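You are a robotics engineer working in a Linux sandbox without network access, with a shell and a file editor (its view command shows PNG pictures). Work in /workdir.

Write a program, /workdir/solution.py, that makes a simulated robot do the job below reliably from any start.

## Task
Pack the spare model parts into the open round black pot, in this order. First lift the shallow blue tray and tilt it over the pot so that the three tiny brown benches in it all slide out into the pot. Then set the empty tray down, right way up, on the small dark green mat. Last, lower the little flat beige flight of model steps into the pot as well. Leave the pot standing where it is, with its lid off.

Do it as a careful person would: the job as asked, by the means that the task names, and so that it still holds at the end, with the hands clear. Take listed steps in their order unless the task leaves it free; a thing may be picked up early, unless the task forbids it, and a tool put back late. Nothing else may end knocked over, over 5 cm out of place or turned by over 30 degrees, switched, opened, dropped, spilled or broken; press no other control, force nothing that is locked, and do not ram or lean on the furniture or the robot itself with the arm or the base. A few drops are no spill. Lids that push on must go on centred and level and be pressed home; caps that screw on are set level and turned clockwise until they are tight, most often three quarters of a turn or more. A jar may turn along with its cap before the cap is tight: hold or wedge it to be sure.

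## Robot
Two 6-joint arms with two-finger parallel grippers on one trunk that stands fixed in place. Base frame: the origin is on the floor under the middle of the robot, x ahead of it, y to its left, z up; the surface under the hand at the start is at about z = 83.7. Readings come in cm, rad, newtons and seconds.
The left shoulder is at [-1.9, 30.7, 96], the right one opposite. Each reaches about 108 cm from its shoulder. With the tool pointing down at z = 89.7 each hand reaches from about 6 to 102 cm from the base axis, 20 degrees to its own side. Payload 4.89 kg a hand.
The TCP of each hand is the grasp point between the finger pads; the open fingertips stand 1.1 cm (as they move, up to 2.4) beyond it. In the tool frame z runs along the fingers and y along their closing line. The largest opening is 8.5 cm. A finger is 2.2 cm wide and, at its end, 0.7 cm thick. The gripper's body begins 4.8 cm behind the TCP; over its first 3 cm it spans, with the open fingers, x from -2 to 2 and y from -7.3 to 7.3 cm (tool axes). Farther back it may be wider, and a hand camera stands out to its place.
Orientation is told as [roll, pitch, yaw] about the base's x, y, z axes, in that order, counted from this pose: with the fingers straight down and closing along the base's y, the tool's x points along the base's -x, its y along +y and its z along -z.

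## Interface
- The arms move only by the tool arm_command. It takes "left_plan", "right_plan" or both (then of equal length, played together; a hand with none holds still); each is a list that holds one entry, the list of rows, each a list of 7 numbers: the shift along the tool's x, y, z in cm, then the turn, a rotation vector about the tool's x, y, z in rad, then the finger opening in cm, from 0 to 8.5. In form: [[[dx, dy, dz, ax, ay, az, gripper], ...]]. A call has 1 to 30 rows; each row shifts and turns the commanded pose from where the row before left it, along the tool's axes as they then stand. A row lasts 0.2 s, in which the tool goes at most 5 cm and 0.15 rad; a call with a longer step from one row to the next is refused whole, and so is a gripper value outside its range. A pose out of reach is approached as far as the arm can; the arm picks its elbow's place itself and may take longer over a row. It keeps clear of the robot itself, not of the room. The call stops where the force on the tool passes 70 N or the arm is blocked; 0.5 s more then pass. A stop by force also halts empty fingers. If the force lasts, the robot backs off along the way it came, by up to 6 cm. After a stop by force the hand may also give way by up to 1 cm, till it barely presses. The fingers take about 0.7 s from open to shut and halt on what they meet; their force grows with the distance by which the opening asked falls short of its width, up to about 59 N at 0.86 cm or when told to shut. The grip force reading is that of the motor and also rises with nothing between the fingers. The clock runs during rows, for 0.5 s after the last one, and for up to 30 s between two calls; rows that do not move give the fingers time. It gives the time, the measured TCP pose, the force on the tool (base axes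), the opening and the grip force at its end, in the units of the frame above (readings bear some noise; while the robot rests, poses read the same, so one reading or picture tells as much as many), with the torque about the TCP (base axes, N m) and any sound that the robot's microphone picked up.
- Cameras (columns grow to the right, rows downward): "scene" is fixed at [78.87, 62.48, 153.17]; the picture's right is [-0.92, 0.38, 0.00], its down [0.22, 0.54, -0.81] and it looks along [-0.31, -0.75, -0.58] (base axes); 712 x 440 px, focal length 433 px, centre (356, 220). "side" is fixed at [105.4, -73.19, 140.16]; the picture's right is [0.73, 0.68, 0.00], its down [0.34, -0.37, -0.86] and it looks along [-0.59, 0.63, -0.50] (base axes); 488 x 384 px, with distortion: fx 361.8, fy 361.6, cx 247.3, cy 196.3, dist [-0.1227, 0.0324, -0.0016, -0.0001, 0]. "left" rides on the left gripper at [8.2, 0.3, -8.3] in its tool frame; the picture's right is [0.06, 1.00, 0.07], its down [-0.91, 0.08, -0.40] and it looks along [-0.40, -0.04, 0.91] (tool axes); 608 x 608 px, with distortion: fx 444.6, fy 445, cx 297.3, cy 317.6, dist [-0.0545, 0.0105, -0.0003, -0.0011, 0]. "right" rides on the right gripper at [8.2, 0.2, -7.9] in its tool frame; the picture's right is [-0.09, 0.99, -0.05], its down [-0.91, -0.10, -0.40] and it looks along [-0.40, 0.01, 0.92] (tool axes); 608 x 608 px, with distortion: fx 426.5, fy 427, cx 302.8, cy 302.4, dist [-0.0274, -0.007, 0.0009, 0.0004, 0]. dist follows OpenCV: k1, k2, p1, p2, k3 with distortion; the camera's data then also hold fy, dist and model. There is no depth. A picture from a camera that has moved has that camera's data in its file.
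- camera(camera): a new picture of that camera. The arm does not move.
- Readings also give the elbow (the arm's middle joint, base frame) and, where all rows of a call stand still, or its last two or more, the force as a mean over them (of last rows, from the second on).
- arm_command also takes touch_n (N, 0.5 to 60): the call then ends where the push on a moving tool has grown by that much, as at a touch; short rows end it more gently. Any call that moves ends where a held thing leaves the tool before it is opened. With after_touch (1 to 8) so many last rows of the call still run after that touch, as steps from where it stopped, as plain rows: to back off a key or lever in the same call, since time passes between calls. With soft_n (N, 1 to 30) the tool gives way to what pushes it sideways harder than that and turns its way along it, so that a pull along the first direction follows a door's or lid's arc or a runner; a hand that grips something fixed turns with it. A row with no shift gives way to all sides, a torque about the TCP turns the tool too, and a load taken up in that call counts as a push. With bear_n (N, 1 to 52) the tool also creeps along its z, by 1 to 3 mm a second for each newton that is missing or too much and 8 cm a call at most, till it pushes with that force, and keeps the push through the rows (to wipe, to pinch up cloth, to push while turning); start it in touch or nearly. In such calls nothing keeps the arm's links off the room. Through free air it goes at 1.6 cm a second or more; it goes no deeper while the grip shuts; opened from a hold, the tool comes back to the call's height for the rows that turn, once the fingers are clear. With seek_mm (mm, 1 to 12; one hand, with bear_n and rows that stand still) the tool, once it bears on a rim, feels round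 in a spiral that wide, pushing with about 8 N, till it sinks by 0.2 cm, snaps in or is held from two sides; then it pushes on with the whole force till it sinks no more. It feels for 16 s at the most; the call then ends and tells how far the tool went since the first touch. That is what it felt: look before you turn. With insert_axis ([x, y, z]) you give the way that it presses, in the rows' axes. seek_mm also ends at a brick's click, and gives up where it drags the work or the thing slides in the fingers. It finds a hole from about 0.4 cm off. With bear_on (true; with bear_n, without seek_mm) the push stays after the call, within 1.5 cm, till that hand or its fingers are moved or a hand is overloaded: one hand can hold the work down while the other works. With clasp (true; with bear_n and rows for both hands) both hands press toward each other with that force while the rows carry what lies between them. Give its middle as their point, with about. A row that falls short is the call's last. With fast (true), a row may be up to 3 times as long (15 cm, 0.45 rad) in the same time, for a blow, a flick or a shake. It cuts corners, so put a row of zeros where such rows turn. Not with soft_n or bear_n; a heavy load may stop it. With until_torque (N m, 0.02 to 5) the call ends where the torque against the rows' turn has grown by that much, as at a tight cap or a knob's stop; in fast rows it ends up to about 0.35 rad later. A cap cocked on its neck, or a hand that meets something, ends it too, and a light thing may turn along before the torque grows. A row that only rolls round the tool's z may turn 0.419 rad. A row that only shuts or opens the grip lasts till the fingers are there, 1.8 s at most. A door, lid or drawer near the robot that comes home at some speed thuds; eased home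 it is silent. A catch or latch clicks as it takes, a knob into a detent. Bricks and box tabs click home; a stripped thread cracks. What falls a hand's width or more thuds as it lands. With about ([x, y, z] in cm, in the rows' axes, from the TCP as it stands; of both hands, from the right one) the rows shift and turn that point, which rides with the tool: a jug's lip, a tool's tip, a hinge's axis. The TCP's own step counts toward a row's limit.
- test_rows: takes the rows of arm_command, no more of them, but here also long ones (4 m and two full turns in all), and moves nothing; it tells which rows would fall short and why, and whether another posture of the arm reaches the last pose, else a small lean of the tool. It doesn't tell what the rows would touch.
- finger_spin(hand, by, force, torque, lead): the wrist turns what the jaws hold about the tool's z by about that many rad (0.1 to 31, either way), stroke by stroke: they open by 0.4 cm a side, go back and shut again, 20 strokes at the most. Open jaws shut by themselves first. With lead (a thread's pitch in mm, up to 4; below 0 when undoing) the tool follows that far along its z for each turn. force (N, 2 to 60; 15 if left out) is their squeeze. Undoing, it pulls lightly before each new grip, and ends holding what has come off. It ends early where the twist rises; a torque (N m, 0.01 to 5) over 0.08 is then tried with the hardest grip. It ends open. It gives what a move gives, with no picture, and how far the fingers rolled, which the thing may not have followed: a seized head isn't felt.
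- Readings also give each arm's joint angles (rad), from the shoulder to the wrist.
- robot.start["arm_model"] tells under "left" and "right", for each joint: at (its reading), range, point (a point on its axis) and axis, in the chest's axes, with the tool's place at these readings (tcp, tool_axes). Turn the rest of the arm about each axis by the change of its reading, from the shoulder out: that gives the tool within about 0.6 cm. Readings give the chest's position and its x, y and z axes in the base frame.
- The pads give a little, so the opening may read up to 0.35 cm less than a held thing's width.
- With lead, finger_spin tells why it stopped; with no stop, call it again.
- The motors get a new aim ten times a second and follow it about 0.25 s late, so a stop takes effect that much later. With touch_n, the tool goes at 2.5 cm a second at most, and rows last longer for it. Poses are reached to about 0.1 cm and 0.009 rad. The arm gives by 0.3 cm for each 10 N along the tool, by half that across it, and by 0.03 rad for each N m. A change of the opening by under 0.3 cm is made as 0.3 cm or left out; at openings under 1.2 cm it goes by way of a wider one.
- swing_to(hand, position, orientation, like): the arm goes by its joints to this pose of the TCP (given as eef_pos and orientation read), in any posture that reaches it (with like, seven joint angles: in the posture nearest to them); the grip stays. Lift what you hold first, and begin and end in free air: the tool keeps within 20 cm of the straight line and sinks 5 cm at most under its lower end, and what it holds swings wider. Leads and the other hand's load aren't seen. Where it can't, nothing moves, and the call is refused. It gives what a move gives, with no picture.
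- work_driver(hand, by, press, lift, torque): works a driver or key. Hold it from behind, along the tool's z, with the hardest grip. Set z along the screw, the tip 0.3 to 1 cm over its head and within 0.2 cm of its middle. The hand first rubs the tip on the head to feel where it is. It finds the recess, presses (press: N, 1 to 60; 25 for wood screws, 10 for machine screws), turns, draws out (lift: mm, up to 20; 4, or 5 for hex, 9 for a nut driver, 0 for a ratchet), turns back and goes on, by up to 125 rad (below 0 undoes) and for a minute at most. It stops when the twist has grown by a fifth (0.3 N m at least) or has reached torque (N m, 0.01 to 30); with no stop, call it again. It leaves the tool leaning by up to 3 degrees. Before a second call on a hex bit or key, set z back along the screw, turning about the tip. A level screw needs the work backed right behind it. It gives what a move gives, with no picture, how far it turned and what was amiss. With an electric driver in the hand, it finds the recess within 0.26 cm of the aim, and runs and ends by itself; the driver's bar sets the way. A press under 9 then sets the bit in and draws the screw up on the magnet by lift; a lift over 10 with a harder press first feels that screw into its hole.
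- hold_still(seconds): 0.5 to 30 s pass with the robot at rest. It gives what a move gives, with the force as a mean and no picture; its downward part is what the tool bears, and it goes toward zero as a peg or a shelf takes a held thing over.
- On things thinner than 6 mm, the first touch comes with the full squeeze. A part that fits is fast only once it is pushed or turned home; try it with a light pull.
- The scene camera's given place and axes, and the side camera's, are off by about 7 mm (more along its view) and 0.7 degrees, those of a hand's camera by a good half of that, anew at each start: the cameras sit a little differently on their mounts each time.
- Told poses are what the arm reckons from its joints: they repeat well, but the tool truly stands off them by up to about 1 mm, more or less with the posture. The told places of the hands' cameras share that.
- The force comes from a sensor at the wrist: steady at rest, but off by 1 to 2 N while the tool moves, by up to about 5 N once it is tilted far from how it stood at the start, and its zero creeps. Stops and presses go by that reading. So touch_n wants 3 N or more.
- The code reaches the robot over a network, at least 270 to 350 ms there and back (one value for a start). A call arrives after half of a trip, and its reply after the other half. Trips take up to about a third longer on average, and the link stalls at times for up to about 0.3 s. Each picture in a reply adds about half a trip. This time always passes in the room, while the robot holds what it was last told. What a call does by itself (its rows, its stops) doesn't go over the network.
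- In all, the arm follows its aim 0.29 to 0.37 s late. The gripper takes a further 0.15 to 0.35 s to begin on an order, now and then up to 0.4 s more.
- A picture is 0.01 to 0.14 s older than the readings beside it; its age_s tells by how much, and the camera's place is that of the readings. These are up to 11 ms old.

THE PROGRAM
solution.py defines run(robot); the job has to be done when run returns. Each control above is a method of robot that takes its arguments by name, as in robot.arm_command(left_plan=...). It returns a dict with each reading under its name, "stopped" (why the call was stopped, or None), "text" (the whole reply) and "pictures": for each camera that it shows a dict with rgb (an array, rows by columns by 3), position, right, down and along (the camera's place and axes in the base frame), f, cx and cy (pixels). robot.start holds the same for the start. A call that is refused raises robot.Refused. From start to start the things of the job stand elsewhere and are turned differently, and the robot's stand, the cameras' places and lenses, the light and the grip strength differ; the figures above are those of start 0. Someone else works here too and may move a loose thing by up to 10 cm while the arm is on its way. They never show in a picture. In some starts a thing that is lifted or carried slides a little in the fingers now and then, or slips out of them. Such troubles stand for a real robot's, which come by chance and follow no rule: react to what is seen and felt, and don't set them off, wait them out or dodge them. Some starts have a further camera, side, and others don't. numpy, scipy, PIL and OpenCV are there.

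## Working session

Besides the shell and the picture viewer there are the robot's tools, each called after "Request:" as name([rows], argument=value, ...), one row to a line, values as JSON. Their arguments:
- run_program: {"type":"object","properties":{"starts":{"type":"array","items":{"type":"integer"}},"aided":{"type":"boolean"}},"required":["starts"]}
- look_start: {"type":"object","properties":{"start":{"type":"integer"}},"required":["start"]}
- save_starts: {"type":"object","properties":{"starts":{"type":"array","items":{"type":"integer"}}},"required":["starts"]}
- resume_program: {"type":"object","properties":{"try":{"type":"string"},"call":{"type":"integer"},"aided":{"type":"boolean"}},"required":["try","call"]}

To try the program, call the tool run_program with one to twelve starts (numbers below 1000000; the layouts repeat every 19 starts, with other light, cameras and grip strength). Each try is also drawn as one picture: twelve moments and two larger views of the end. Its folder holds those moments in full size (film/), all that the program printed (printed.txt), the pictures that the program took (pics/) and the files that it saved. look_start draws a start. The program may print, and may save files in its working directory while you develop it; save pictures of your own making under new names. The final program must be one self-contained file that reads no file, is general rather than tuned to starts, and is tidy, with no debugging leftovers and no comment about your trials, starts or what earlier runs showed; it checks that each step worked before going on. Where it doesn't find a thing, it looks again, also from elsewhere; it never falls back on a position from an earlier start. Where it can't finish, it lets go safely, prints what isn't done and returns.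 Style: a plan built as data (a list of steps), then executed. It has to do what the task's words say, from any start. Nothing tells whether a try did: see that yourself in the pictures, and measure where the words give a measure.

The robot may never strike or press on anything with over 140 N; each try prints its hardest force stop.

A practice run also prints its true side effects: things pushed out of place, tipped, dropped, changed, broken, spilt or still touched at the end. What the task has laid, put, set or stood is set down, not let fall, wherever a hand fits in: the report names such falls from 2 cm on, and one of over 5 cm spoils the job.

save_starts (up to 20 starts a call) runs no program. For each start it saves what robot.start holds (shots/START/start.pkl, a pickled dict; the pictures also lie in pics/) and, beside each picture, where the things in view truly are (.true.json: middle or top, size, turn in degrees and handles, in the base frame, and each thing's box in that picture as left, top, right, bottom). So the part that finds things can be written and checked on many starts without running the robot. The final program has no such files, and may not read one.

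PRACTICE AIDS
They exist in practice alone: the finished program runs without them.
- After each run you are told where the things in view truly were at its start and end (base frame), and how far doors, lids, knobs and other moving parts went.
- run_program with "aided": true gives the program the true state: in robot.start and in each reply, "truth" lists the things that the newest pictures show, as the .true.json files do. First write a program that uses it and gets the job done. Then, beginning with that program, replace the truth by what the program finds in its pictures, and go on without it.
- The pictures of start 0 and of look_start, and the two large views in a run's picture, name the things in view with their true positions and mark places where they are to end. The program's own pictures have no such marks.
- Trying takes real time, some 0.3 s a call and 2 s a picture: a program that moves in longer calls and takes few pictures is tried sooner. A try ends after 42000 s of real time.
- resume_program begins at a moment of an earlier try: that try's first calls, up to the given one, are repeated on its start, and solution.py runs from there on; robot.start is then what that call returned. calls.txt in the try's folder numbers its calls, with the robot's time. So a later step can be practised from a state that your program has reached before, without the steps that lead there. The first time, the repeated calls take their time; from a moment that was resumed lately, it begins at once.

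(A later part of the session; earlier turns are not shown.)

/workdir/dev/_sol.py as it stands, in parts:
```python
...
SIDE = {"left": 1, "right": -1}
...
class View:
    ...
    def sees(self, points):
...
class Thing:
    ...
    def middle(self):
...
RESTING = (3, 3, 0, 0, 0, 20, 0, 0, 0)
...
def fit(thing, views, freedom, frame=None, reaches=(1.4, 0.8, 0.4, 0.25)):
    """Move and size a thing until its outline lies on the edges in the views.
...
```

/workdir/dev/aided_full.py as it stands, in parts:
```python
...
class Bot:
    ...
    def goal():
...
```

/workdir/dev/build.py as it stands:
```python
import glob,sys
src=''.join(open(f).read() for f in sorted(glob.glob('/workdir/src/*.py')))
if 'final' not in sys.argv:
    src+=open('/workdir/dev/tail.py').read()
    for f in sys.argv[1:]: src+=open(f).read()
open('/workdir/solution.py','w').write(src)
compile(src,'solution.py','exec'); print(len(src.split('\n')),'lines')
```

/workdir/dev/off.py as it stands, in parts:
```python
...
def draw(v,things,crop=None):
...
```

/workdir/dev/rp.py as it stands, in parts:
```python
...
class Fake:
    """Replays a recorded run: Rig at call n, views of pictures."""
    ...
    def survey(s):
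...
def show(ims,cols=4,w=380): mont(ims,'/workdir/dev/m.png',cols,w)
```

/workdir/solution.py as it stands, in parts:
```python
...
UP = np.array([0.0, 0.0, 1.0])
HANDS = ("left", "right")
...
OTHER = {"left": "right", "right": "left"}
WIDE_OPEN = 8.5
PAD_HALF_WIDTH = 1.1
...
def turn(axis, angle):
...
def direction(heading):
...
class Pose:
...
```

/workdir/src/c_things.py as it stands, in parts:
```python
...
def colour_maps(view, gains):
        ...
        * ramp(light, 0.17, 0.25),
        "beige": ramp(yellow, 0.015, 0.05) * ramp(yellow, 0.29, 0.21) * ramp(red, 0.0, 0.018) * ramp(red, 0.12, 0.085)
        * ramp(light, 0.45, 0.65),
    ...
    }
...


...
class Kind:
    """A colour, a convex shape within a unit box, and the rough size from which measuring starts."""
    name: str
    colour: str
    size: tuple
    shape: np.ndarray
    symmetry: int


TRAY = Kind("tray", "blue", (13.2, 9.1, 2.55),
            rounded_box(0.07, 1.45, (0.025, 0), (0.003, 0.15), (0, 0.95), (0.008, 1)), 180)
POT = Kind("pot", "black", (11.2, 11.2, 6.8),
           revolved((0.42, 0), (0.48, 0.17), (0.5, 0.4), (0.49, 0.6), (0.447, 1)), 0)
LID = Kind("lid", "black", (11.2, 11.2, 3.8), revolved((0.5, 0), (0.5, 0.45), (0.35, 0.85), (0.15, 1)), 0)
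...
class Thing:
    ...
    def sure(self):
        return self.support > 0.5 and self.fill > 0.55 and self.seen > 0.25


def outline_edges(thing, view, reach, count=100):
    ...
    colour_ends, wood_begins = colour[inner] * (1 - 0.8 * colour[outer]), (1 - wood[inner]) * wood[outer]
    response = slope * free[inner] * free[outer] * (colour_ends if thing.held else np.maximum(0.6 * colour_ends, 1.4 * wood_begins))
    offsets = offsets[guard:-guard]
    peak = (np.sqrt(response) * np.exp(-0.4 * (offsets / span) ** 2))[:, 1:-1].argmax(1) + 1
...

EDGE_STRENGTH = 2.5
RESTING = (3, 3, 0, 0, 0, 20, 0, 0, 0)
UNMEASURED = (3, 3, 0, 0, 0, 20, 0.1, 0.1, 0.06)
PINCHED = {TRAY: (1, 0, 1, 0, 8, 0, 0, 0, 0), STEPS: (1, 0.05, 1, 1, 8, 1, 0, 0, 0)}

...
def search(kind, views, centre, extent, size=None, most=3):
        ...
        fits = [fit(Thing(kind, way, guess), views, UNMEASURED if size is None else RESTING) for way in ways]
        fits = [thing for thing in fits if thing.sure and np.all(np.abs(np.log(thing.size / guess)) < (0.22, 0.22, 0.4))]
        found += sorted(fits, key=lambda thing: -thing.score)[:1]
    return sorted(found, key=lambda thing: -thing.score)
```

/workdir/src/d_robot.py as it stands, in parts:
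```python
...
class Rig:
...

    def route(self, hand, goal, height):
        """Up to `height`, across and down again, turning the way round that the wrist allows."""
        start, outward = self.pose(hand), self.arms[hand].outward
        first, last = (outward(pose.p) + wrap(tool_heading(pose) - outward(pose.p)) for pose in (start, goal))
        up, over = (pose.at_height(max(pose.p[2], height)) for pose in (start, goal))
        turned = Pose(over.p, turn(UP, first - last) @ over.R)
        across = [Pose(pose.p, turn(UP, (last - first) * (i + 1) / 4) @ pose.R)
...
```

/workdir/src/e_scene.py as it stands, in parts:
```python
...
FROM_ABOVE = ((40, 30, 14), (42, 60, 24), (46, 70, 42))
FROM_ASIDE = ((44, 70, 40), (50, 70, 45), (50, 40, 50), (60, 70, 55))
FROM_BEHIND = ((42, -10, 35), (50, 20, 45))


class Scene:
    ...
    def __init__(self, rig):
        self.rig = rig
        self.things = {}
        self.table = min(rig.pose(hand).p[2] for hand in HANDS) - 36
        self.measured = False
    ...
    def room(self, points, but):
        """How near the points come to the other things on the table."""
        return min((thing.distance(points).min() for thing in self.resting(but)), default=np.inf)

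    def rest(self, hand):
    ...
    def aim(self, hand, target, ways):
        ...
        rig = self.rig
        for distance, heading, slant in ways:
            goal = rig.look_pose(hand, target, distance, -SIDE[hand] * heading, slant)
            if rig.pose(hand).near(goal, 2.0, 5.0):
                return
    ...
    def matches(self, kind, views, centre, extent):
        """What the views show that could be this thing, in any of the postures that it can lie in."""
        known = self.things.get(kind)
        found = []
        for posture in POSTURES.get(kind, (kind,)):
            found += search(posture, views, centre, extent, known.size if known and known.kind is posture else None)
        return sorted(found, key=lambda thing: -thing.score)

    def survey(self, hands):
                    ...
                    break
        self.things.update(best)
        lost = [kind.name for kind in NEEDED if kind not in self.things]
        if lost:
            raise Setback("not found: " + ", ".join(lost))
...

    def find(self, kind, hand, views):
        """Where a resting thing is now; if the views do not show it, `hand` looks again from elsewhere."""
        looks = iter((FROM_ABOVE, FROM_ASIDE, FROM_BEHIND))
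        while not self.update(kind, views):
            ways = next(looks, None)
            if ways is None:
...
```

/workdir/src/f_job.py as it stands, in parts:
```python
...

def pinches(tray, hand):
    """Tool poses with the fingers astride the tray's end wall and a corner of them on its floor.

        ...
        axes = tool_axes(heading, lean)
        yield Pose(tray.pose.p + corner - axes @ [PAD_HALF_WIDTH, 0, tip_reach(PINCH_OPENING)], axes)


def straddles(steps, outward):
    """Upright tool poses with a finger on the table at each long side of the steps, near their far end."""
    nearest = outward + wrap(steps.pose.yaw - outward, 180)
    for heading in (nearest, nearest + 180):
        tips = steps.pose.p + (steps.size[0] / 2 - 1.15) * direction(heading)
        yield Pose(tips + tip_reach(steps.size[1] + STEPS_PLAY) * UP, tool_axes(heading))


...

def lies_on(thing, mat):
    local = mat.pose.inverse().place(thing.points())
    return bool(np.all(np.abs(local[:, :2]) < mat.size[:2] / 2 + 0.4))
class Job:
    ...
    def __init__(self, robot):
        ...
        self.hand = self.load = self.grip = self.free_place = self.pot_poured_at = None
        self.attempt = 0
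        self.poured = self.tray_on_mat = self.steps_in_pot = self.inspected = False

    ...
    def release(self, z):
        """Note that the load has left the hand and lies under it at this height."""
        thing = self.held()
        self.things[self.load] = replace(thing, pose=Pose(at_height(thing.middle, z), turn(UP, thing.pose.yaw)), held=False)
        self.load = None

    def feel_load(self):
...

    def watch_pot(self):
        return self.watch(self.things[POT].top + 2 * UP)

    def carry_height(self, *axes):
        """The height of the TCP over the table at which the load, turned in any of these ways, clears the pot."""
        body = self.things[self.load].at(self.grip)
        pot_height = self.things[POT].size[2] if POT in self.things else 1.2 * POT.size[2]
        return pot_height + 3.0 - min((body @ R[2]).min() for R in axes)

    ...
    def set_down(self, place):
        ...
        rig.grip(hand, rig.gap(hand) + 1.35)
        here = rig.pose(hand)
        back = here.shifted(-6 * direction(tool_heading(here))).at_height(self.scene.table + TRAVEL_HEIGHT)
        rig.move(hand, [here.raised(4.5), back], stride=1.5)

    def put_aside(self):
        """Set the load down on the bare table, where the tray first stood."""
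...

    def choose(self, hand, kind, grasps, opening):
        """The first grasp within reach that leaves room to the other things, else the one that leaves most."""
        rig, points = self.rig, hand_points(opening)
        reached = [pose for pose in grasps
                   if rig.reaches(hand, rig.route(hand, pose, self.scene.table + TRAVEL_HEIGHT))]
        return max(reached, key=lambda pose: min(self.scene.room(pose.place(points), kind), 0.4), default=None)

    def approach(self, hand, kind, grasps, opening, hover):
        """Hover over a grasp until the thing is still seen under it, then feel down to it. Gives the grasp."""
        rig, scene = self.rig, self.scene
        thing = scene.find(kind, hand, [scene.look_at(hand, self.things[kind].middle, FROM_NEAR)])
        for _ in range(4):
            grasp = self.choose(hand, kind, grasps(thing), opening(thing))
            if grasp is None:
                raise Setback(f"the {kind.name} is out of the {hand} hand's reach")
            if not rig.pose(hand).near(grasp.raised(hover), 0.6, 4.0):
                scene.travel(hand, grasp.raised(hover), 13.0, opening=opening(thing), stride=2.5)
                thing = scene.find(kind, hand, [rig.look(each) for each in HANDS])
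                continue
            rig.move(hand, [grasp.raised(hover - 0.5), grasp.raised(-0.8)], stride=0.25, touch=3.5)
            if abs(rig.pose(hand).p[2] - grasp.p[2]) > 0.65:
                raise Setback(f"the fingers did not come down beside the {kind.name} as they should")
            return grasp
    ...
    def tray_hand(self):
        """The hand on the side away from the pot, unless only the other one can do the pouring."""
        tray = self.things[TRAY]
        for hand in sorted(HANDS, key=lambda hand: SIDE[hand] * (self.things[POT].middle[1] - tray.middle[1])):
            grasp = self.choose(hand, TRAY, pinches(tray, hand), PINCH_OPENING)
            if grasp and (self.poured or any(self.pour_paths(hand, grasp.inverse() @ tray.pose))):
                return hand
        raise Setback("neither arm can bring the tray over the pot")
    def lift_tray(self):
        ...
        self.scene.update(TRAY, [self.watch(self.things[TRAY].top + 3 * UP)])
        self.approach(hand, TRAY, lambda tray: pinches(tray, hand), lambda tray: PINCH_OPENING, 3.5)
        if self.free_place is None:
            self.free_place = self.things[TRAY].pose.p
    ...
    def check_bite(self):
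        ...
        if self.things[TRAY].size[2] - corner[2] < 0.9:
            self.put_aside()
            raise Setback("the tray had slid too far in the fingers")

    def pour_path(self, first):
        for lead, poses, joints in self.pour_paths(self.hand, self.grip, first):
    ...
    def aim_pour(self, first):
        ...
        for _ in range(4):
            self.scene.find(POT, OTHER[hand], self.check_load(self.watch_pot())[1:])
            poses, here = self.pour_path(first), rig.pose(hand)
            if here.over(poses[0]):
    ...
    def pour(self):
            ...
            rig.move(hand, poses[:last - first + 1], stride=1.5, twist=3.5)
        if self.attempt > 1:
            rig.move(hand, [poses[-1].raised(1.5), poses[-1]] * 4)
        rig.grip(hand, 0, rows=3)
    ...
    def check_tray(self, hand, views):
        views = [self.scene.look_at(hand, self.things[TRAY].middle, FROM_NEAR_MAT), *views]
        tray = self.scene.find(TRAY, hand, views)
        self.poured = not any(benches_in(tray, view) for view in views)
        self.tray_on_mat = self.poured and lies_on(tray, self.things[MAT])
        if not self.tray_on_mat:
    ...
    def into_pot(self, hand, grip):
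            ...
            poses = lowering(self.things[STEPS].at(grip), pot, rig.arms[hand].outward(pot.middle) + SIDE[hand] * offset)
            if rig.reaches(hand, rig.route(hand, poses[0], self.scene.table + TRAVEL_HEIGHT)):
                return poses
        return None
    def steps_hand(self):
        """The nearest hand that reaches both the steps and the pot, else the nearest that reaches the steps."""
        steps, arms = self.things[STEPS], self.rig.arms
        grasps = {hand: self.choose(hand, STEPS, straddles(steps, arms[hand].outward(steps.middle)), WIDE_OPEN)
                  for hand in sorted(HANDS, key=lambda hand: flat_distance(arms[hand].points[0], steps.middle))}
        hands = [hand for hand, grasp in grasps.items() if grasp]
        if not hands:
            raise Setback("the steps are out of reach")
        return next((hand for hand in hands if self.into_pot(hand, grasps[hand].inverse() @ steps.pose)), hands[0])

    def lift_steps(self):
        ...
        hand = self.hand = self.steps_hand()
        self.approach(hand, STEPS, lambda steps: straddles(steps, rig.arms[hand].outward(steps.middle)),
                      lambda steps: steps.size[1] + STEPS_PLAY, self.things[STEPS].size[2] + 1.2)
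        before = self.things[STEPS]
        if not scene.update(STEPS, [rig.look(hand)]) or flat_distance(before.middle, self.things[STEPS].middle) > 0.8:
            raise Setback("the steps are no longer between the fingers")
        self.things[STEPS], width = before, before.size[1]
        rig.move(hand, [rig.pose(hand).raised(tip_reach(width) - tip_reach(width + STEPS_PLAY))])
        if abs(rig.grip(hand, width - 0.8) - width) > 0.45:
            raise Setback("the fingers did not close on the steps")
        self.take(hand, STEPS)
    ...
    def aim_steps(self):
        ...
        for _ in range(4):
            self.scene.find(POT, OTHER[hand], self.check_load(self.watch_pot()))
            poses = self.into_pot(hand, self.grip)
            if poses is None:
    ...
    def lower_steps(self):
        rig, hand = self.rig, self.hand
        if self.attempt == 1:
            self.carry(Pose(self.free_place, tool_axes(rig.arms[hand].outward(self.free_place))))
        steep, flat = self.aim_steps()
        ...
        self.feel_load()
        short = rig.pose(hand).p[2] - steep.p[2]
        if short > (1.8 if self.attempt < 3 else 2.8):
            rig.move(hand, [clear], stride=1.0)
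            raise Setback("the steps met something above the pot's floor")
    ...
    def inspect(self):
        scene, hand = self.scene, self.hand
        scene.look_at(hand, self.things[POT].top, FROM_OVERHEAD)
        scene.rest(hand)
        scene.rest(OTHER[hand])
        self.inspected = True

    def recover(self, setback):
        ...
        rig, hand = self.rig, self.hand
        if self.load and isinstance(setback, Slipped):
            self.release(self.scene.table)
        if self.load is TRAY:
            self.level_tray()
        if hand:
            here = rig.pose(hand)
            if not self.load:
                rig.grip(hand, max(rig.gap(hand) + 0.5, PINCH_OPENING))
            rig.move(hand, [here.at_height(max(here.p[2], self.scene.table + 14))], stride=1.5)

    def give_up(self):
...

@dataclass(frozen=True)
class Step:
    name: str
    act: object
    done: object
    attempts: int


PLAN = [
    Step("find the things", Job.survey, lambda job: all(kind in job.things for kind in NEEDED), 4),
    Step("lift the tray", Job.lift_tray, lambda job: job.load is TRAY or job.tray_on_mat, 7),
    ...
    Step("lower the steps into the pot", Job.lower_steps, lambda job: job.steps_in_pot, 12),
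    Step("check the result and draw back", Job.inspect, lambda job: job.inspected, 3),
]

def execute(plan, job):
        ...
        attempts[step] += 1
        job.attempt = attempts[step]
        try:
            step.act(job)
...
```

```bash
cd /workdir && cp -r src src_v1 && python3 - <<'E'
def edit(p,*pairs):
    s=open(p).read()
    for a,b in pairs:
        assert s.count(a)==1,(p,a,s.count(a))
        s=s.replace(a,b)
    open(p,'w').write(s)

edit('/workdir/src/c_things.py',
('''        "beige": ramp(yellow, 0.015, 0.05) * ''','''        "pale": ramp(yellow, -0.04, -0.02) * ramp(light, 0.35, 0.45),
        "beige": ramp(yellow, 0.005, 0.04) * '''),
('''    """A colour, a convex shape within a unit box, and the rough size from which measuring starts."""
''','''    """A colour, a convex shape within a unit box, and the rough size from which measuring starts.

    `symmetry` is the turn after which it looks the same (0 if round); fittings may stand out by `fringe`.
    """
'''),
('''    symmetry: int

''','''    symmetry: int
    least_fill: float = 0.55
    fringe: float = 0.0

'''),
("(0.49, 0.6), (0.447, 1)), 0)","(0.49, 0.6), (0.447, 1)), 0, least_fill=0.35, fringe=2.5)"),
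("self.fill > 0.55 and","self.fill > self.kind.least_fill and"),
('''    response = slope * free[inner] * free[outer] * (colour_ends if thing.held else np.maximum(0.6 * colour_ends, 1.4 * wood_begins))
''','''    likely = colour_ends if thing.held else np.maximum(0.6 * colour_ends, 1.4 * wood_begins)
    response = slope * free[inner] * free[outer] * likely
'''),
('''        fits = [thing for thing in fits if thing.sure and np.all(np.abs(np.log(thing.size / guess)) < (0.22, 0.22, 0.4))]
''','''        fits = [thing for thing in fits if thing.sure and np.all(np.abs(np.log(thing.size / guess)) < SIZE_SPREAD)]
'''),
("EDGE_STRENGTH = 2.5\n","EDGE_STRENGTH = 2.5\nSIZE_SPREAD = (0.22, 0.22, 0.4)\n"),
)

edit('/workdir/src/d_robot.py',
('''        up, over = (pose.at_height(max(pose.p[2], height)) for pose in (start, goal))
''','''        up, over = self.above(hand, height), goal.at_height(max(goal.p[2], height))
'''),
('''    def route(self, hand, goal, height):
''','''    def above(self, hand, height):
        """The hand's pose raised to at least this height, and drawn in as far as it takes to reach that."""
        here = self.pose(hand)
        up, outward = here.at_height(max(here.p[2], height)), direction(self.arms[hand].outward(here.p))
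        return next((pose for pose in (up.shifted(-by * outward) for by in range(16)) if self.reaches(hand, [pose])), up)

    def route(self, hand, goal, height):
'''))

edit('/workdir/src/e_scene.py',
('''        self.things = {}
''','''        self.things, self.sizes = {}, {}
'''),
('''        return min((thing.distance(points).min() for thing in self.resting(but)), default=np.inf)
''','''        return min((thing.distance(points).min() - thing.kind.fringe for thing in self.resting(but)), default=np.inf)

    def nearest_hands(self, *kinds):
        """The hands, the one that has to stretch less to reach all of these things first."""
        places = [self.things[kind].middle for kind in kinds]
        return sorted(HANDS, key=lambda hand: max(flat_distance(self.rig.arms[hand].points[0], p) for p in places))
'''),
('''        known = self.things.get(kind)
        found = []
        for posture in POSTURES.get(kind, (kind,)):
            found += search(posture, views, centre, extent, known.size if known and known.kind is posture else None)
''','''        found = []
        for posture in POSTURES.get(kind, (kind,)):
            found += search(posture, views, centre, extent, self.sizes.get(posture))
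'''),
('''        self.things.update(best)
''','''        self.things.update(best)
        self.sizes.update({thing.kind: thing.size for thing in best.values()})
'''),
('''        while not self.update(kind, views):
''','''        while not self.update(kind, views):
'''),
)

edit('/workdir/src/f_job.py',
('''def pinches(tray, hand):
    """Tool poses with the fingers''','''@dataclass(frozen=True)
class Grasp:
    """A tool pose, the opening with which the fingers come to it, and the width that they then close on."""
    pose: Pose
    opening: float
    width: float


def pinches(tray, hand):
    """Grasps with the fingers'''),
('''        yield Pose(tray.pose.p + corner - axes @ [PAD_HALF_WIDTH, 0, tip_reach(PINCH_OPENING)], axes)
''','''        tcp = tray.pose.p + corner - axes @ [PAD_HALF_WIDTH, 0, tip_reach(PINCH_OPENING)]
        yield Grasp(Pose(tcp, axes), PINCH_OPENING, TRAY_WALL)
'''),
('''    """Upright tool poses with a finger on the table at each long side of the steps, near their far end."""
    nearest = outward + wrap(steps.pose.yaw - outward, 180)
    for heading in (nearest, nearest + 180):
        tips = steps.pose.p + (steps.size[0] / 2 - 1.15) * direction(heading)
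        yield Pose(tips + tip_reach(steps.size[1] + STEPS_PLAY) * UP, tool_axes(heading))
''','''    """Upright grasps with a fingertip on the table at each long side of the steps, near their far end.

    The last one takes them by their ends, which is too wide for the pot but gets them out of a tight spot.
    """
    def upright(tips, heading, width):
        opening = min(width + STEPS_PLAY, WIDE_OPEN)
        return Grasp(Pose(tips + tip_reach(opening) * UP, tool_axes(heading)), opening, width)

    length, width, _ = steps.size
    along, across = (outward + wrap(steps.pose.yaw + by - outward, 180) for by in (0, 90))
    for heading in (along, along + 180):
        yield upright(steps.pose.p + (length / 2 - 1.15) * direction(heading), heading, width)
    yield upright(steps.pose.place([0, -0.15 * width, 0]), across, length)
'''),
('''def lies_on(thing, mat):
''','''def steps_in(pot, view):
    """Whether the view shows something pale of about the steps' size through the pot's mouth."""
    mouth = (view.silhouette(pot.points(ring(0.9 * POT_MOUTH, 1))) & view.free) > 0
    return bool(mouth.any() and view.maps["pale"][mouth].mean() > 0.14)


def lies_on(thing, mat):
'''),
('''        self.attempt = 0
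''','''        self.pourings = self.descents = 0
'''),
('''        thing = self.held()
        self.things[self.load] = replace(thing, pose=Pose(at_height(thing.middle, z), turn(UP, thing.pose.yaw)), held=False)
''','''        thing = self.held()
        level = Pose(at_height(thing.middle, z), turn(UP, thing.pose.yaw))
        self.things[self.load] = replace(thing, pose=level, held=False)
'''),
('''    def choose(self, hand, kind, grasps, opening):
        """The first grasp within reach that leaves room to the other things, else the one that leaves most."""
        rig, points = self.rig, hand_points(opening)
        reached = [pose for pose in grasps
                   if rig.reaches(hand, rig.route(hand, pose, self.scene.table + TRAVEL_HEIGHT))]
        return max(reached, key=lambda pose: min(self.scene.room(pose.place(points), kind), 0.4), default=None)

    def approach(self, hand, kind, grasps, opening, hover):
''','''    def choose(self, hand, kind):
        """The first grasp within reach that leaves room to the other things, else the one that leaves most."""
        rig, scene, thing = self.rig, self.scene, self.things[kind]

        def room(grasp):
            return min(scene.room(grasp.pose.place(hand_points(grasp.opening)), kind), 0.4)

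        grasps = pinches(thing, hand) if kind is TRAY else straddles(thing, rig.arms[hand].outward(thing.middle))
        reached = [grasp for grasp in grasps
                   if rig.reaches(hand, rig.route(hand, grasp.pose, scene.table + TRAVEL_HEIGHT))]
        return max(reached, key=room, default=None)

    def approach(self, hand, kind, hover):
'''),
('''        thing = scene.find(kind, hand, [scene.look_at(hand, self.things[kind].middle, FROM_NEAR)])
        for _ in range(4):
            grasp = self.choose(hand, kind, grasps(thing), opening(thing))
''','''        scene.find(kind, hand, [scene.look_at(hand, self.things[kind].middle, FROM_NEAR)])
        for _ in range(4):
            grasp = self.choose(hand, kind)
'''),
('''            if not rig.pose(hand).near(grasp.raised(hover), 0.6, 4.0):
                scene.travel(hand, grasp.raised(hover), 13.0, opening=opening(thing), stride=2.5)
                thing = scene.find(kind, hand, [rig.look(each) for each in HANDS])
                continue
            rig.move(hand, [grasp.raised(hover - 0.5), grasp.raised(-0.8)], stride=0.25, touch=3.5)
            if abs(rig.pose(hand).p[2] - grasp.p[2]) > 0.65:
''','''            if not rig.pose(hand).near(grasp.pose.raised(hover), 0.6, 4.0):
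                scene.travel(hand, grasp.pose.raised(hover), 13.0, opening=grasp.opening, stride=2.5)
                scene.find(kind, hand, [rig.look(each) for each in HANDS])
                continue
            rig.move(hand, [grasp.pose.raised(hover - 0.5), grasp.pose.raised(-0.8)], stride=0.25, touch=3.5)
            if abs(rig.pose(hand).p[2] - grasp.pose.p[2]) > 0.65:
'''),
('''            grasp = self.choose(hand, TRAY, pinches(tray, hand), PINCH_OPENING)
            if grasp and (self.poured or any(self.pour_paths(hand, grasp.inverse() @ tray.pose))):
''','''            grasp = self.choose(hand, TRAY)
            if grasp and (self.poured or any(self.pour_paths(hand, grasp.pose.inverse() @ tray.pose))):
'''),
('''        self.approach(hand, TRAY, lambda tray: pinches(tray, hand), lambda tray: PINCH_OPENING, 3.5)
''','''        self.approach(hand, TRAY, 3.5)
'''),
('''        if self.attempt > 1:
''','''        self.pourings += 1
        if self.pourings > 1:
'''),
('''        tray = self.scene.find(TRAY, hand, views)
''','''        tray = self.scene.find(TRAY, hand, views)
        self.scene.update(MAT, views)
'''),
('''            if rig.reaches(hand, rig.route(hand, poses[0], self.scene.table + TRAVEL_HEIGHT)):
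''','''            if rig.reaches(hand, [*rig.route(hand, poses[0], self.scene.table + 15), poses[1], poses[1].raised(3)]):
'''),
('''        """The nearest hand that reaches both the steps and the pot, else the nearest that reaches the steps."""
        steps, arms = self.things[STEPS], self.rig.arms
        grasps = {hand: self.choose(hand, STEPS, straddles(steps, arms[hand].outward(steps.middle)), WIDE_OPEN)
                  for hand in sorted(HANDS, key=lambda hand: flat_distance(arms[hand].points[0], steps.middle))}
''','''        """A hand that reaches both the steps and the pot, else one that reaches the steps."""
        steps = self.things[STEPS].pose
        grasps = {hand: self.choose(hand, STEPS) for hand in self.scene.nearest_hands(STEPS, POT)}
'''),
("grasps[hand].inverse() @ steps.pose)), hands[0])","grasps[hand].pose.inverse() @ steps)), hands[0])"),
('''        self.approach(hand, STEPS, lambda steps: straddles(steps, rig.arms[hand].outward(steps.middle)),
                      lambda steps: steps.size[1] + STEPS_PLAY, self.things[STEPS].size[2] + 1.2)
''','''        grasp = self.approach(hand, STEPS, self.things[STEPS].size[2] + 1.2)
'''),
('''        self.things[STEPS], width = before, before.size[1]
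        rig.move(hand, [rig.pose(hand).raised(tip_reach(width) - tip_reach(width + STEPS_PLAY))])
        if abs(rig.grip(hand, width - 0.8) - width) > 0.45:
''','''        self.things[STEPS] = before
        rig.move(hand, [rig.pose(hand).raised(tip_reach(grasp.width) - tip_reach(grasp.opening))])
        if abs(rig.grip(hand, grasp.width - 0.9) - grasp.width) > 0.5:
'''),
('''        here = rig.pose(hand)
        rig.move(hand, [here.raised(3.0)], stride=1.0)
        self.check_load()
''','''        rig.move(hand, [rig.pose(hand).raised(3.0)], stride=1.0)
        self.check_load()
        if grasp.width > before.size[1]:
            self.put_aside()
'''),
('''        if self.attempt == 1:
''','''        pot = self.things[POT].middle
        if flat_distance(self.held().middle, pot) > flat_distance(self.free_place, pot) + 8:
'''),
('''        short = rig.pose(hand).p[2] - steep.p[2]
        if short > (1.8 if self.attempt < 3 else 2.8):
''','''        self.descents += 1
        short = rig.pose(hand).p[2] - steep.p[2]
        if short > (1.8 if self.descents < 3 else 2.8):
'''),
('''        here = rig.pose(hand)
        rig.move(hand, [here.raised(5.0)], stride=0.6)
        rig.move(hand, [here.at_height(self.scene.table + TRAVEL_HEIGHT)], stride=2.0)
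''','''        rig.move(hand, [rig.pose(hand).raised(3.0)], stride=0.6)
        rig.move(hand, [rig.above(hand, self.scene.table + TRAVEL_HEIGHT)], stride=1.2)
'''),
('''        scene, hand = self.scene, self.hand
        scene.look_at(hand, self.things[POT].top, FROM_OVERHEAD)
        scene.rest(hand)
        scene.rest(OTHER[hand])
        self.inspected = True
''','''        """Look into the pot for the steps, and once more at the tray."""
        scene = self.scene
        hand = self.hand = scene.nearest_hands(POT)[0]
        scene.rest(OTHER[hand])
        views = (scene.look_at(hand, self.things[POT].top, ways) for ways in (FROM_OVERHEAD, FROM_ABOVE))
        self.steps_in_pot = any(steps_in(scene.find(POT, hand, [view]), view) for view in views)
        if not self.steps_in_pot:
            raise Setback("the steps are not to be seen in the pot")
        self.check_tray(hand, [])
        self.inspected = True

    def withdraw(self):
        for hand in HANDS:
            self.scene.rest(hand)
        self.hands_clear = True
'''),
("self.steps_in_pot = self.inspected = False","self.steps_in_pot = self.inspected = self.hands_clear = False"),
('''        if self.load and isinstance(setback, Slipped):
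''','''        if self.load and isinstance(setback, Slipped):
            if self.load is STEPS and POT in self.things:
                self.steps_in_pot = flat_distance(self.held().middle, self.things[POT].middle) < self.things[POT].size[0]
'''),
('''            here = rig.pose(hand)
            if not self.load:
                rig.grip(hand, max(rig.gap(hand) + 0.5, PINCH_OPENING))
            rig.move(hand, [here.at_height(max(here.p[2], self.scene.table + 14))], stride=1.5)
''','''            if not self.load:
                rig.grip(hand, max(rig.gap(hand) + 0.5, PINCH_OPENING))
            rig.move(hand, [rig.above(hand, self.scene.table + 14)], stride=1.5)
'''),
('''            self.put_aside()
        for hand in HANDS:
            self.scene.rest(hand)
''','''            self.put_aside()
        self.withdraw()
'''),
('''    Step("check the result and draw back", Job.inspect, lambda job: job.inspected, 3),
''','''    Step("check the result", Job.inspect, lambda job: job.inspected, 6),
    Step("draw the hands back", Job.withdraw, lambda job: job.hands_clear, 3),
'''),
('''        job.attempt = attempts[step]
''',''),
)
E
cat > dev/ed.py <<'E'
def edit(p,*pairs):
    p='/workdir/src/'+p; s=open(p).read()
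    for a,b in pairs:
        assert s.count(a)==1,(p,a,s.count(a))
        s=s.replace(a,b)
    open(p,'w').write(s)
E
sed -i "s/^_wrap(None, 'benches_in'.*/&\n_wrap(None, 'steps_in', lambda r, *a: ' steps_in %s' % r)/" dev/tail.py
python3 dev/build.py; python3 -m pyflakes solution.py 2>&1 | head
```

```text
1526 lines
python3.13: No module named pyflakes
```

Request:
run_program(starts=[28])

```text
start 28: the program ran to its end; ended at 270 s after 153 calls; force stops 0; side effects: none; picture: runs/014_start28/film.png
truly, at the start (base frame, cm): parts tray middle [55.1, 0.8, 87.8], turned -90.0 degrees; airbrush cleaning pot middle [66.4, -29.5, 90.1], turned -93.0 degrees; model waiting bench middle [53.6, 0.8, 87.5], turned -90.0 degrees; model waiting bench middle [56.6, 0.8, 87.5], turned -90.0 degrees; model waiting bench middle [55.1, 0.8, 87.5], turned -90.0 degrees; small craft mat middle [77.2, -7.0, 86.8], turned -90.0 degrees; model entrance steps middle [66.9, 15.0, 87.1], turned -120.0 degrees
truly, at the end (base frame, cm): parts tray middle [76.8, -7.5, 88.3], turned -90.0 degrees; airbrush cleaning pot middle [66.4, -29.5, 90.1], turned -93.0 degrees; model waiting bench middle [65.1, -30.2, 87.3], turned -134.0 degrees; model waiting bench middle [66.9, -27.8, 87.3], turned 84.0 degrees; model waiting bench middle [65.7, -30.1, 87.8], turned -74.0 degrees; small craft mat middle [77.2, -7.0, 86.8], turned -90.0 degrees; model entrance steps middle [55.1, 0.9, 87.1], turned 1.0 degrees; cleaning pot lid middle [57.6, -43.7, 91.2], turned -90.0 degrees
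truly, parts that move: magnifier turns from -5 (shut) to 95 (open) degrees: -0.2 at the start, -0.3 to -0.2 on the way, -0.3 at the end; magnifier wing nut turns from -180 (shut) to 90 (open) degrees: -0 at the start, -0 to -0 on the way, -0 at the end; spare-clamp wing nut turns from -180 (shut) to 90 (open) degrees: 0 at the start, 0 to 0 on the way, 0 at the end; spare clamp pin turns from -50 (shut) to 50 (open) degrees: -0 at the start, -0 to -0 on the way, -0 at the end; stand cross bar turns from -60 (shut) to 60 (open) degrees: 0 at the start, 0 to 0 on the way, 0 at the end; clip arm turns from -60 (shut) to 60 (open) degrees: -0 at the start, -0 to -0 on the way, -0 at the end; clip wing nut turns from -180 (shut) to 90 (open) degrees: 0 at the start, 0 to 0 on the way, 0 at the end; crocodile clip turns from 0 (shut) to 26 (open) degrees: -0.1 at the start, -0.1 to -0.1 on the way, -0.1 at the end
lower the steps into the pot: the pot is no longer to be seen there
lower the steps into the pot: the pot is no longer to be seen there
lower the steps into the pot: the pot is no longer to be seen there
lower the steps into the pot: the pot is no longer to be seen there
not done: find the things; lower the steps into the pot; check the result; draw the hands back
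```

```bash
cd /workdir && sed -n '/== lift the steps/,$p' runs/014_start28/log.txt | cut -c1-200 | head -60
```

```text
== lift the steps
   [63] pic right
 update True steps p[66.72 15.18 87.07] yaw 59.8 tilt 0.0 size[7.37 4.05 1.26] sup 0.66 fill 1.00 seen 1.00
   [64] t127 left 22 [ 39.81  41.99 122.42] [-0. -0. -0.] F [ 0.2 -0.2  0. ] gap 8.53  
 rest left
   [65] t135 right 30 [65.45 12.98 97.19] [   0.   -0. -120.] F [ 0.2  0.  -0.3] gap 5.44  
   [66] t136 right 3 [65.45 12.92 90.83] [   0.   -0. -120.] F [ 0.  -0.1  0.2] gap 5.44  
   [67] pic left
   [68] pic right
 update True steps p[66.88 14.93 87.07] yaw 59.5 tilt 0.0 size[7.37 4.05 1.26] sup 0.69 fill 1.00 seen 1.00
   [69] t141 right 14 [65.56 12.73 88.5 ] [   0.   -0. -120.] F [-0.1 -0.5  0.7] gap 5.44 ight hand): the force on the tool changed  
   [70] pic right
 update True steps p[66.87 14.9  87.07] yaw 59.7 tilt 0.0 size[7.37 4.05 1.26] sup 0.75 fill 1.00 seen 0.89
   [71] t143 right 1 [65.54 12.74 88.72] [   0.    0. -120.] F [ 0.2 -0.1 -0.1] gap 5.44  
   [72] t145 right 2 [65.54 12.74 88.74] [   0.    0. -121.] F [-0.1  0.   0.7] gap 4.25  
   [73] t146 right 3 [65.57 12.75 91.78] [   0.    0. -121.] F [-0.4 -0.2  0. ] gap 4.25  
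   [74] pic right
 held moved [0.01 0.09 0.26] 4.9deg steps p[66.92 15.03 90.37] yaw 59.7 tilt 4.8 size[7.37 4.05 1.26] sup 1.00 fill 1.00 seen 0.72
== lower the steps into the pot
   [75] t154 right 30 [58.09  4.11 98.68] [ 0.  0. -4.] F [ 0.2  0.1 -0.1] gap 4.25  
   [76] t157 right 11 [55.2   0.78 98.67] [ 0.  0. 41.] F [ 0.1  0.5 -0.4] gap 4.25  
   [77] pic left
   [78] pic right
 held moved [ 0.02 -0.02  0.06] 0.6deg steps p[53.22 -0.99 97.33] yaw -138.9 tilt 4.6 size[7.37 4.05 1.26] sup 1.00 fill 1.00 seen 0.71
 update False pot p[ 68.51 -29.6   89.9 ] yaw 0.0 tilt 0.0 size[11.62 11.62  6.93] sup 0.88 fill 0.92 seen 0.82
   [79] pic left
 update False pot p[ 68.51 -29.6   89.9 ] yaw 0.0 tilt 0.0 size[11.62 11.62  6.93] sup 0.88 fill 0.92 seen 0.82
   [80] pic left
 update False pot p[ 68.51 -29.6   89.9 ] yaw 0.0 tilt 0.0 size[11.62 11.62  6.93] sup 0.88 fill 0.92 seen 0.82
   [81] pic left
 update False pot p[ 68.51 -29.6   89.9 ] yaw 0.0 tilt 0.0 size[11.62 11.62  6.93] sup 0.88 fill 0.92 seen 0.82
PRINT lower the steps into the pot: the pot is no longer to be seen there
   [82] t162 right 2 [ 55.23   0.79 100.49] [ 0.  0. 41.] F [ 0.  -0.1 -0.2] gap 4.25  
== find the things
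   [84] t166 left 14 [ 65.52  21.48 116.34] [ 0.  9. -0.] F [-0.4  0.1 -0.9] gap 8.53  
   [85] pic left
   [87] t170 left 14 [ 62.35  29.97 114.86] [  0.  -9. -65.] F [ 0.  -0.1  0.5] gap 8.53  
   [88] pic left
   [90] t175 left 14 [ 50.62  21.51 112.23] [  0. -21.  -0.] F [2.  0.7 2.3] gap 8.53  
   [91] pic left
   [92] pic left
   [93] t180 left 10 [ 39.98  41.94 122.43] [-0. -0.  0.] F [0.6 0.2 0. ] gap 8.53  
 rest left
 table 86.44
  tray p[76.85 -7.46 88.2 ] yaw -89.8 tilt 0.0 size[13.78  9.57  2.73] sup 0.96 fill 0.97 seen 2.00
  mat p[76.96 -7.41 86.62] yaw -90.4 tilt 0.0 size[23.42 11.51  0.37] sup 0.87 fill 0.93 seen 1.38
  steps p[53.22 -0.99 97.33] yaw -138.9 tilt 4.6 size[7.37 4.05 1.26] sup 0.69 fill 1.00 seen 1.00
  lid p[ 58.56 -43.73  88.4 ] yaw 0.0 tilt 0.0 size[11.56 11.56  3.93] sup 0.97 fill 0.96 seen 3.50
  pot p[ 68.47 -29.46  89.9 ] yaw 0.0 tilt 0.0 size[11.62 11.62  6.93] sup 0.97 fill 0.85 seen 0.32
== lower the steps into the pot
   [94] pic left
   [95] pic right
 held moved [-0.04  0.01 -0.01] 0.1deg steps p[53.2  -0.95 99.11] yaw -139.0 tilt 4.6 size[7.37 4.05 1.26] sup 1.00 fill 1.00 seen 0.71
 update False pot p[ 68.47 -29.46  89.9 ] yaw 0.0 tilt 0.0 size[11.62 11.62  6.93] sup 0.97 fill 0.85 seen 0.32
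   [96] pic left
 update False pot p[ 68.47 -29.46  89.9 ] yaw 0.0 tilt 0.0 size[11.62 11.62  6.93] sup 0.97 fill 0.85 seen 0.32
   [97] pic left
 update False pot p[ 68.47 -29.46  89.9 ] yaw 0.0 tilt 0.0 size[11.62 11.62  6.93] sup 0.97 fill 0.85 seen 0.32
   [98] pic left
 update False pot p[ 68.47 -29.46  89.9 ] yaw 0.0 tilt 0.0 size[11.62 11.62  6.93] sup 0.97 fill 0.85 seen 0.32
```

```bash
cd /workdir/dev && cat > t_v.py <<'E'
from rp import *
F=Fake('/workdir/runs/014_start28'); sc=F.survey(); st=sc.things[STEPS]; ims=[]
print(st.size,st.support)
for v in [v for v in F.V if v.sees(st.middle[None])[0]][:4]+[F.view(63),F.view(68)]:
    t=fit(st,[v],RESTING) if v.tag in('63','68') else st
    w=copy.copy(v); w.rgb=np.dstack([v.maps['beige']*255,v.maps['wood']*255,0*v.maps['wood']]).astype(np.uint8)
    ims+=[draw(v,[t],t),draw(w,[t],t)]
show(ims,4,330)
E
python3 t_v.py
```

```text
[7.37 4.05 1.26] 0.9151599443671766
```

View /workdir/dev/m.png

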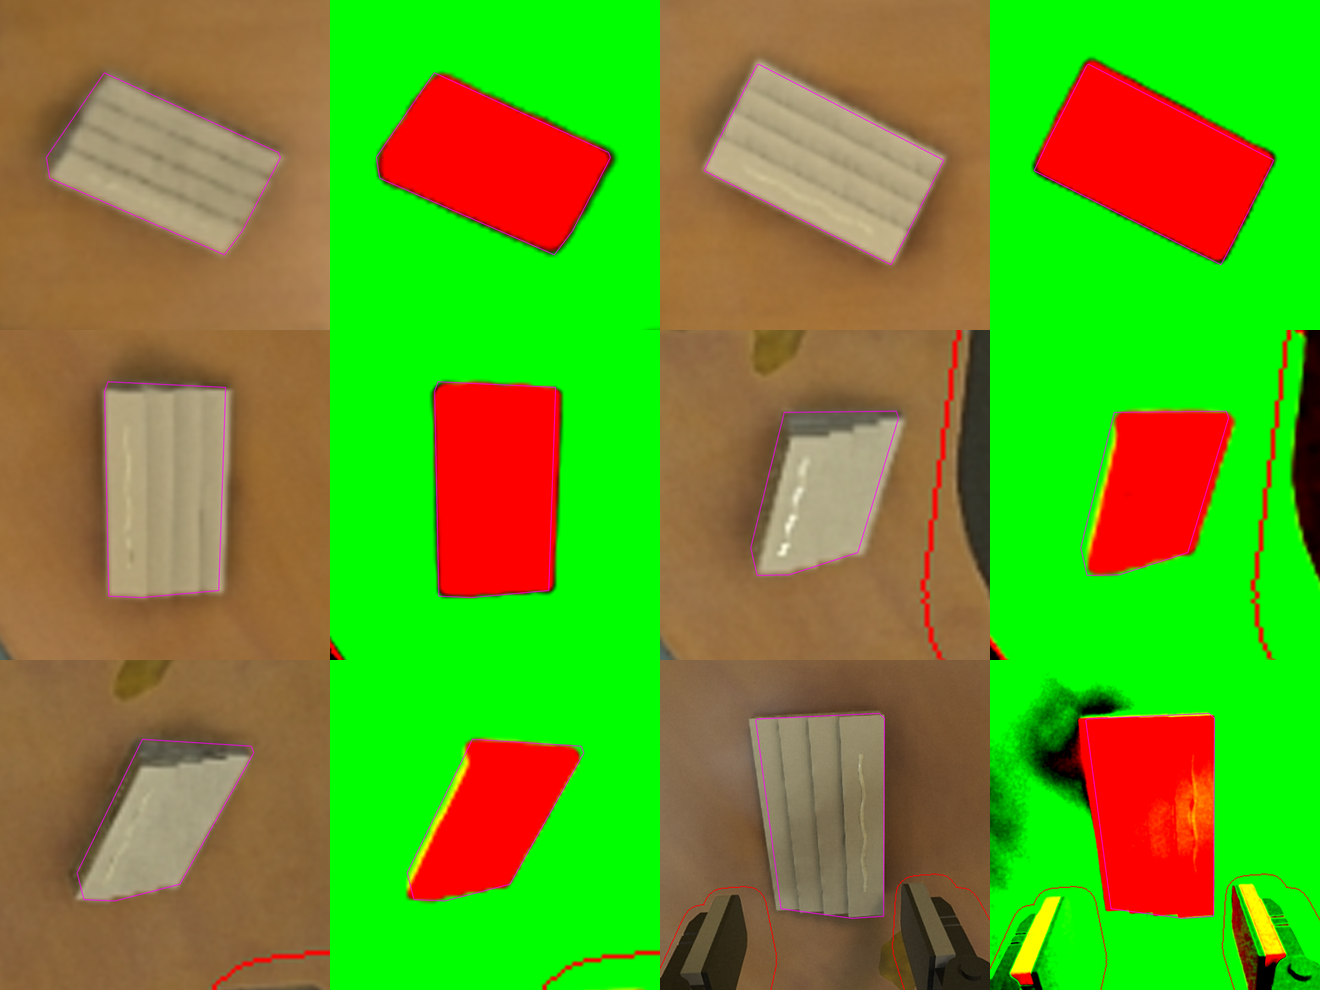

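```bash
cd /workdir/dev && python3 - <<'E'
from ed import edit
edit('c_things.py',
("PINCHED = {","REMEASURED = (1, 1, 0, 0, 0, 10, 0.03, 0.03, 0)\nPINCHED = {"))
edit('e_scene.py',
('''FROM_ASIDE = ((44, 70, 40), (50, 70, 45), (50, 40, 50), (60, 70, 55))
FROM_BEHIND = ((42, -10, 35), (50, 20, 45))
''','''FROM_ASIDE = ((44, 70, 40), (50, 70, 45))
FROM_BEHIND = ((42, -10, 35), (50, 20, 45))
FROM_AFAR = ((50, 40, 50), (60, 70, 55), (60, 95, 50), (65, 40, 58), (75, 60, 60))
'''),
('''        for distance, heading, slant in ways:
            goal = rig.look_pose(hand, target, distance, -SIDE[hand] * heading, slant)
''','''        for distance, heading, slant in ways + FROM_AFAR:
            goal = rig.look_pose(hand, target, distance, -SIDE[hand] * heading, slant)
            if not rig.in_sight(hand, goal, target):
                continue
'''),
('''    def find(self, kind, hand, views):
''','''    def remeasure(self, kind, view):
        """Take a thing's length and width from a near view, if that shows all of it."""
        thing = fit(self.things[kind], self.unhidden(kind, [view]), REMEASURED, reaches=(0.5, 0.25))
        if thing.seen > 0.9 and thing.support > max(0.85, self.things[kind].support):
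            self.things[kind], self.sizes[thing.kind] = thing, thing.size

    def find(self, kind, hand, views):
'''))
edit('d_robot.py',
('''    def above(self, hand, height):
''','''    def in_sight(self, hand, pose, target):
        """Whether the other arm stays out of the line from the camera, with the hand at this pose, to the target."""
        lens = (pose @ self.mounts[hand]).p
        line = lens + np.linspace(0, 0.7, 20)[:, None] * (target - lens)
        other = self.arms[OTHER[hand]].spheres(self.joints(OTHER[hand]))
        return bool((np.linalg.norm(line[:, None] - other[:, :3], axis=2) > other[:, 3]).all())

    def above(self, hand, height):
'''))
edit('f_job.py',
('''        scene.find(kind, hand, [scene.look_at(hand, self.things[kind].middle, FROM_NEAR)])
''','''        view = scene.look_at(hand, self.things[kind].middle, FROM_NEAR)
        scene.find(kind, hand, [view])
        scene.remeasure(kind, view)
'''),
('''        for hand in sorted(HANDS, key=lambda hand: SIDE[hand] * (self.things[POT].middle[1] - tray.middle[1])):
''','''        for hand in self.hands_for(TRAY):
'''),
('''        """The hand on the side away from the pot, unless only the other one can do the pouring."""
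''','''        """A hand that reaches the tray and can do the pouring."""
'''),
('''    def choose(self, hand, kind):
''','''    def hands_for(self, kind):
        """First the hand on the side away from the pot, which leaves the other one room to watch."""
        aside = self.things[POT].middle[1] - self.things[kind].middle[1]
        return sorted(HANDS, key=lambda hand: SIDE[hand] * aside)

    def choose(self, hand, kind):
'''),
("self.scene.nearest_hands(STEPS, POT)}","self.hands_for(STEPS)}"),
("scene.nearest_hands(POT)[0]","max(HANDS, key=lambda hand: SIDE[hand] * self.things[POT].middle[1])"),
('''    def watch_pot(self):
        return self.watch(self.things[POT].top + 2 * UP)
''','''    def watch_pot(self):
        """See where the pot stands and how the load sits. Near the pot, it has to be seen."""
        pot = self.things[POT]
        view = self.watch(pot.top + 2 * UP)
        self.check_load(view)
        if not self.scene.update(POT, [view]) and flat_distance(self.held().middle, pot.middle) < 13:
            self.scene.find(POT, OTHER[self.hand], [view])
'''),
('''            self.scene.find(POT, OTHER[hand], self.check_load(self.watch_pot())[1:])
''','''            self.watch_pot()
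'''),
('''            self.scene.find(POT, OTHER[hand], self.check_load(self.watch_pot()))
''','''            self.watch_pot()
'''),
)
edit('e_scene.py',
('''
    def nearest_hands(self, *kinds):
        """The hands, the one that has to stretch less to reach all of these things first."""
        places = [self.things[kind].middle for kind in kinds]
        return sorted(HANDS, key=lambda hand: max(flat_distance(self.rig.arms[hand].points[0], p) for p in places))
''',''))
E
cd ..; python3 dev/build.py; grep -h -B4 -A1 "left 2 .*gap [34]" /dev/null; for r in runs/01[23]_*; do echo $r; sed -n '/== lower the steps/,$p' $r/log.txt | grep "update.*pot" | tail -2 | cut -c1-130; done
```

```text
1550 lines
runs/012_start21
 update True pot p[ 50.2  -26.78  78.52] yaw 0.0 tilt 0.0 size[10.12 10.12  6.1 ] sup 0.90 fill 0.97 seen 1.00
 update True pot p[ 50.19 -26.82  78.52] yaw 0.0 tilt 0.0 size[10.12 10.12  6.1 ] sup 0.79 fill 0.94 seen 1.51
runs/013_start22
 update True pot p[ 58.56 -10.87  87.64] yaw 0.0 tilt 0.0 size[11.73 11.73  7.05] sup 0.85 fill 0.98 seen 1.44
 update True pot p[ 58.58 -10.84  87.64] yaw 0.0 tilt 0.0 size[11.73 11.73  7.05] sup 0.76 fill 0.97 seen 1.44
runs/013_start23
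 update True pot p[ 58.24 -24.19  87.98] yaw 0.0 tilt 0.0 size[11.81 11.81  7.35] sup 0.95 fill 1.00 seen 1.11
 update True pot p[ 58.3  -23.95  87.98] yaw 0.0 tilt 0.0 size[11.81 11.81  7.35] sup 0.80 fill 0.95 seen 1.22
runs/013_start24
 update True pot p[ 49.42 -21.34  85.8 ] yaw 0.0 tilt 0.0 size[11.53 11.53  7.06] sup 1.00 fill 1.00 seen 1.00
 update True pot p[ 49.46 -21.2   85.8 ] yaw 0.0 tilt 0.0 size[11.53 11.53  7.06] sup 0.96 fill 0.98 seen 1.30
runs/013_start25
 update True pot p[ 52.4  -14.18  86.72] yaw 0.0 tilt 0.0 size[11.66 11.66  7.2 ] sup 0.91 fill 0.90 seen 1.24
 update True pot p[ 52.42 -14.14  86.72] yaw 0.0 tilt 0.0 size[11.66 11.66  7.2 ] sup 0.88 fill 0.90 seen 1.24
runs/013_start26
 update True pot p[ 57.66 -32.51  88.28] yaw 0.0 tilt 0.0 size[11.3 11.3  6.9] sup 0.99 fill 0.99 seen 1.00
 update True pot p[ 57.71 -32.39  88.28] yaw 0.0 tilt 0.0 size[11.3 11.3  6.9] sup 0.84 fill 0.91 seen 1.29
runs/013_start28
 update True pot p[ 68.47 -29.68  89.91] yaw 0.0 tilt 0.0 size[11.61 11.61  6.92] sup 0.86 fill 0.93 seen 1.00
 update True pot p[ 68.53 -29.74  89.91] yaw 0.0 tilt 0.0 size[11.61 11.61  6.92] sup 0.59 fill 0.72 seen 1.52
runs/013_start29
 update True pot p[ 65.86 -15.63  90.26] yaw 0.0 tilt 0.0 size[11.84 11.84  7.14] sup 0.98 fill 1.00 seen 1.00
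 update True pot p[ 65.91 -15.54  90.26] yaw 0.0 tilt 0.0 size[11.84 11.84  7.14] sup 0.96 fill 0.98 seen 1.17
runs/013_start30
 update True pot p[ 71.57 -24.91  78.33] yaw 0.0 tilt 0.0 size[10.2  10.2   6.04] sup 0.98 fill 0.98 seen 1.00
 update True pot p[ 71.6  -24.96  78.33] yaw 0.0 tilt 0.0 size[10.2  10.2   6.04] sup 0.81 fill 0.87 seen 1.48
```

```bash
cd /workdir/dev && python3 - <<'E'
from ed import edit
edit('f_job.py',
('''        pot = self.things[POT]
        view = self.watch(pot.top + 2 * UP)
        self.check_load(view)
        if not self.scene.update(POT, [view]) and flat_distance(self.held().middle, pot.middle) < 13:
            self.scene.find(POT, OTHER[self.hand], [view])
''','''        pot = self.things[POT]
        own, other = self.check_load(self.watch(pot.top + 2 * UP))
        seen = self.scene.update(POT, [other] if self.load is TRAY else [own, other])
        if not seen and flat_distance(self.held().middle, pot.middle) < 13:
            self.scene.find(POT, OTHER[self.hand], [other])
'''))
E
cd ..; python3 dev/build.py
```

```text
1550 lines
```

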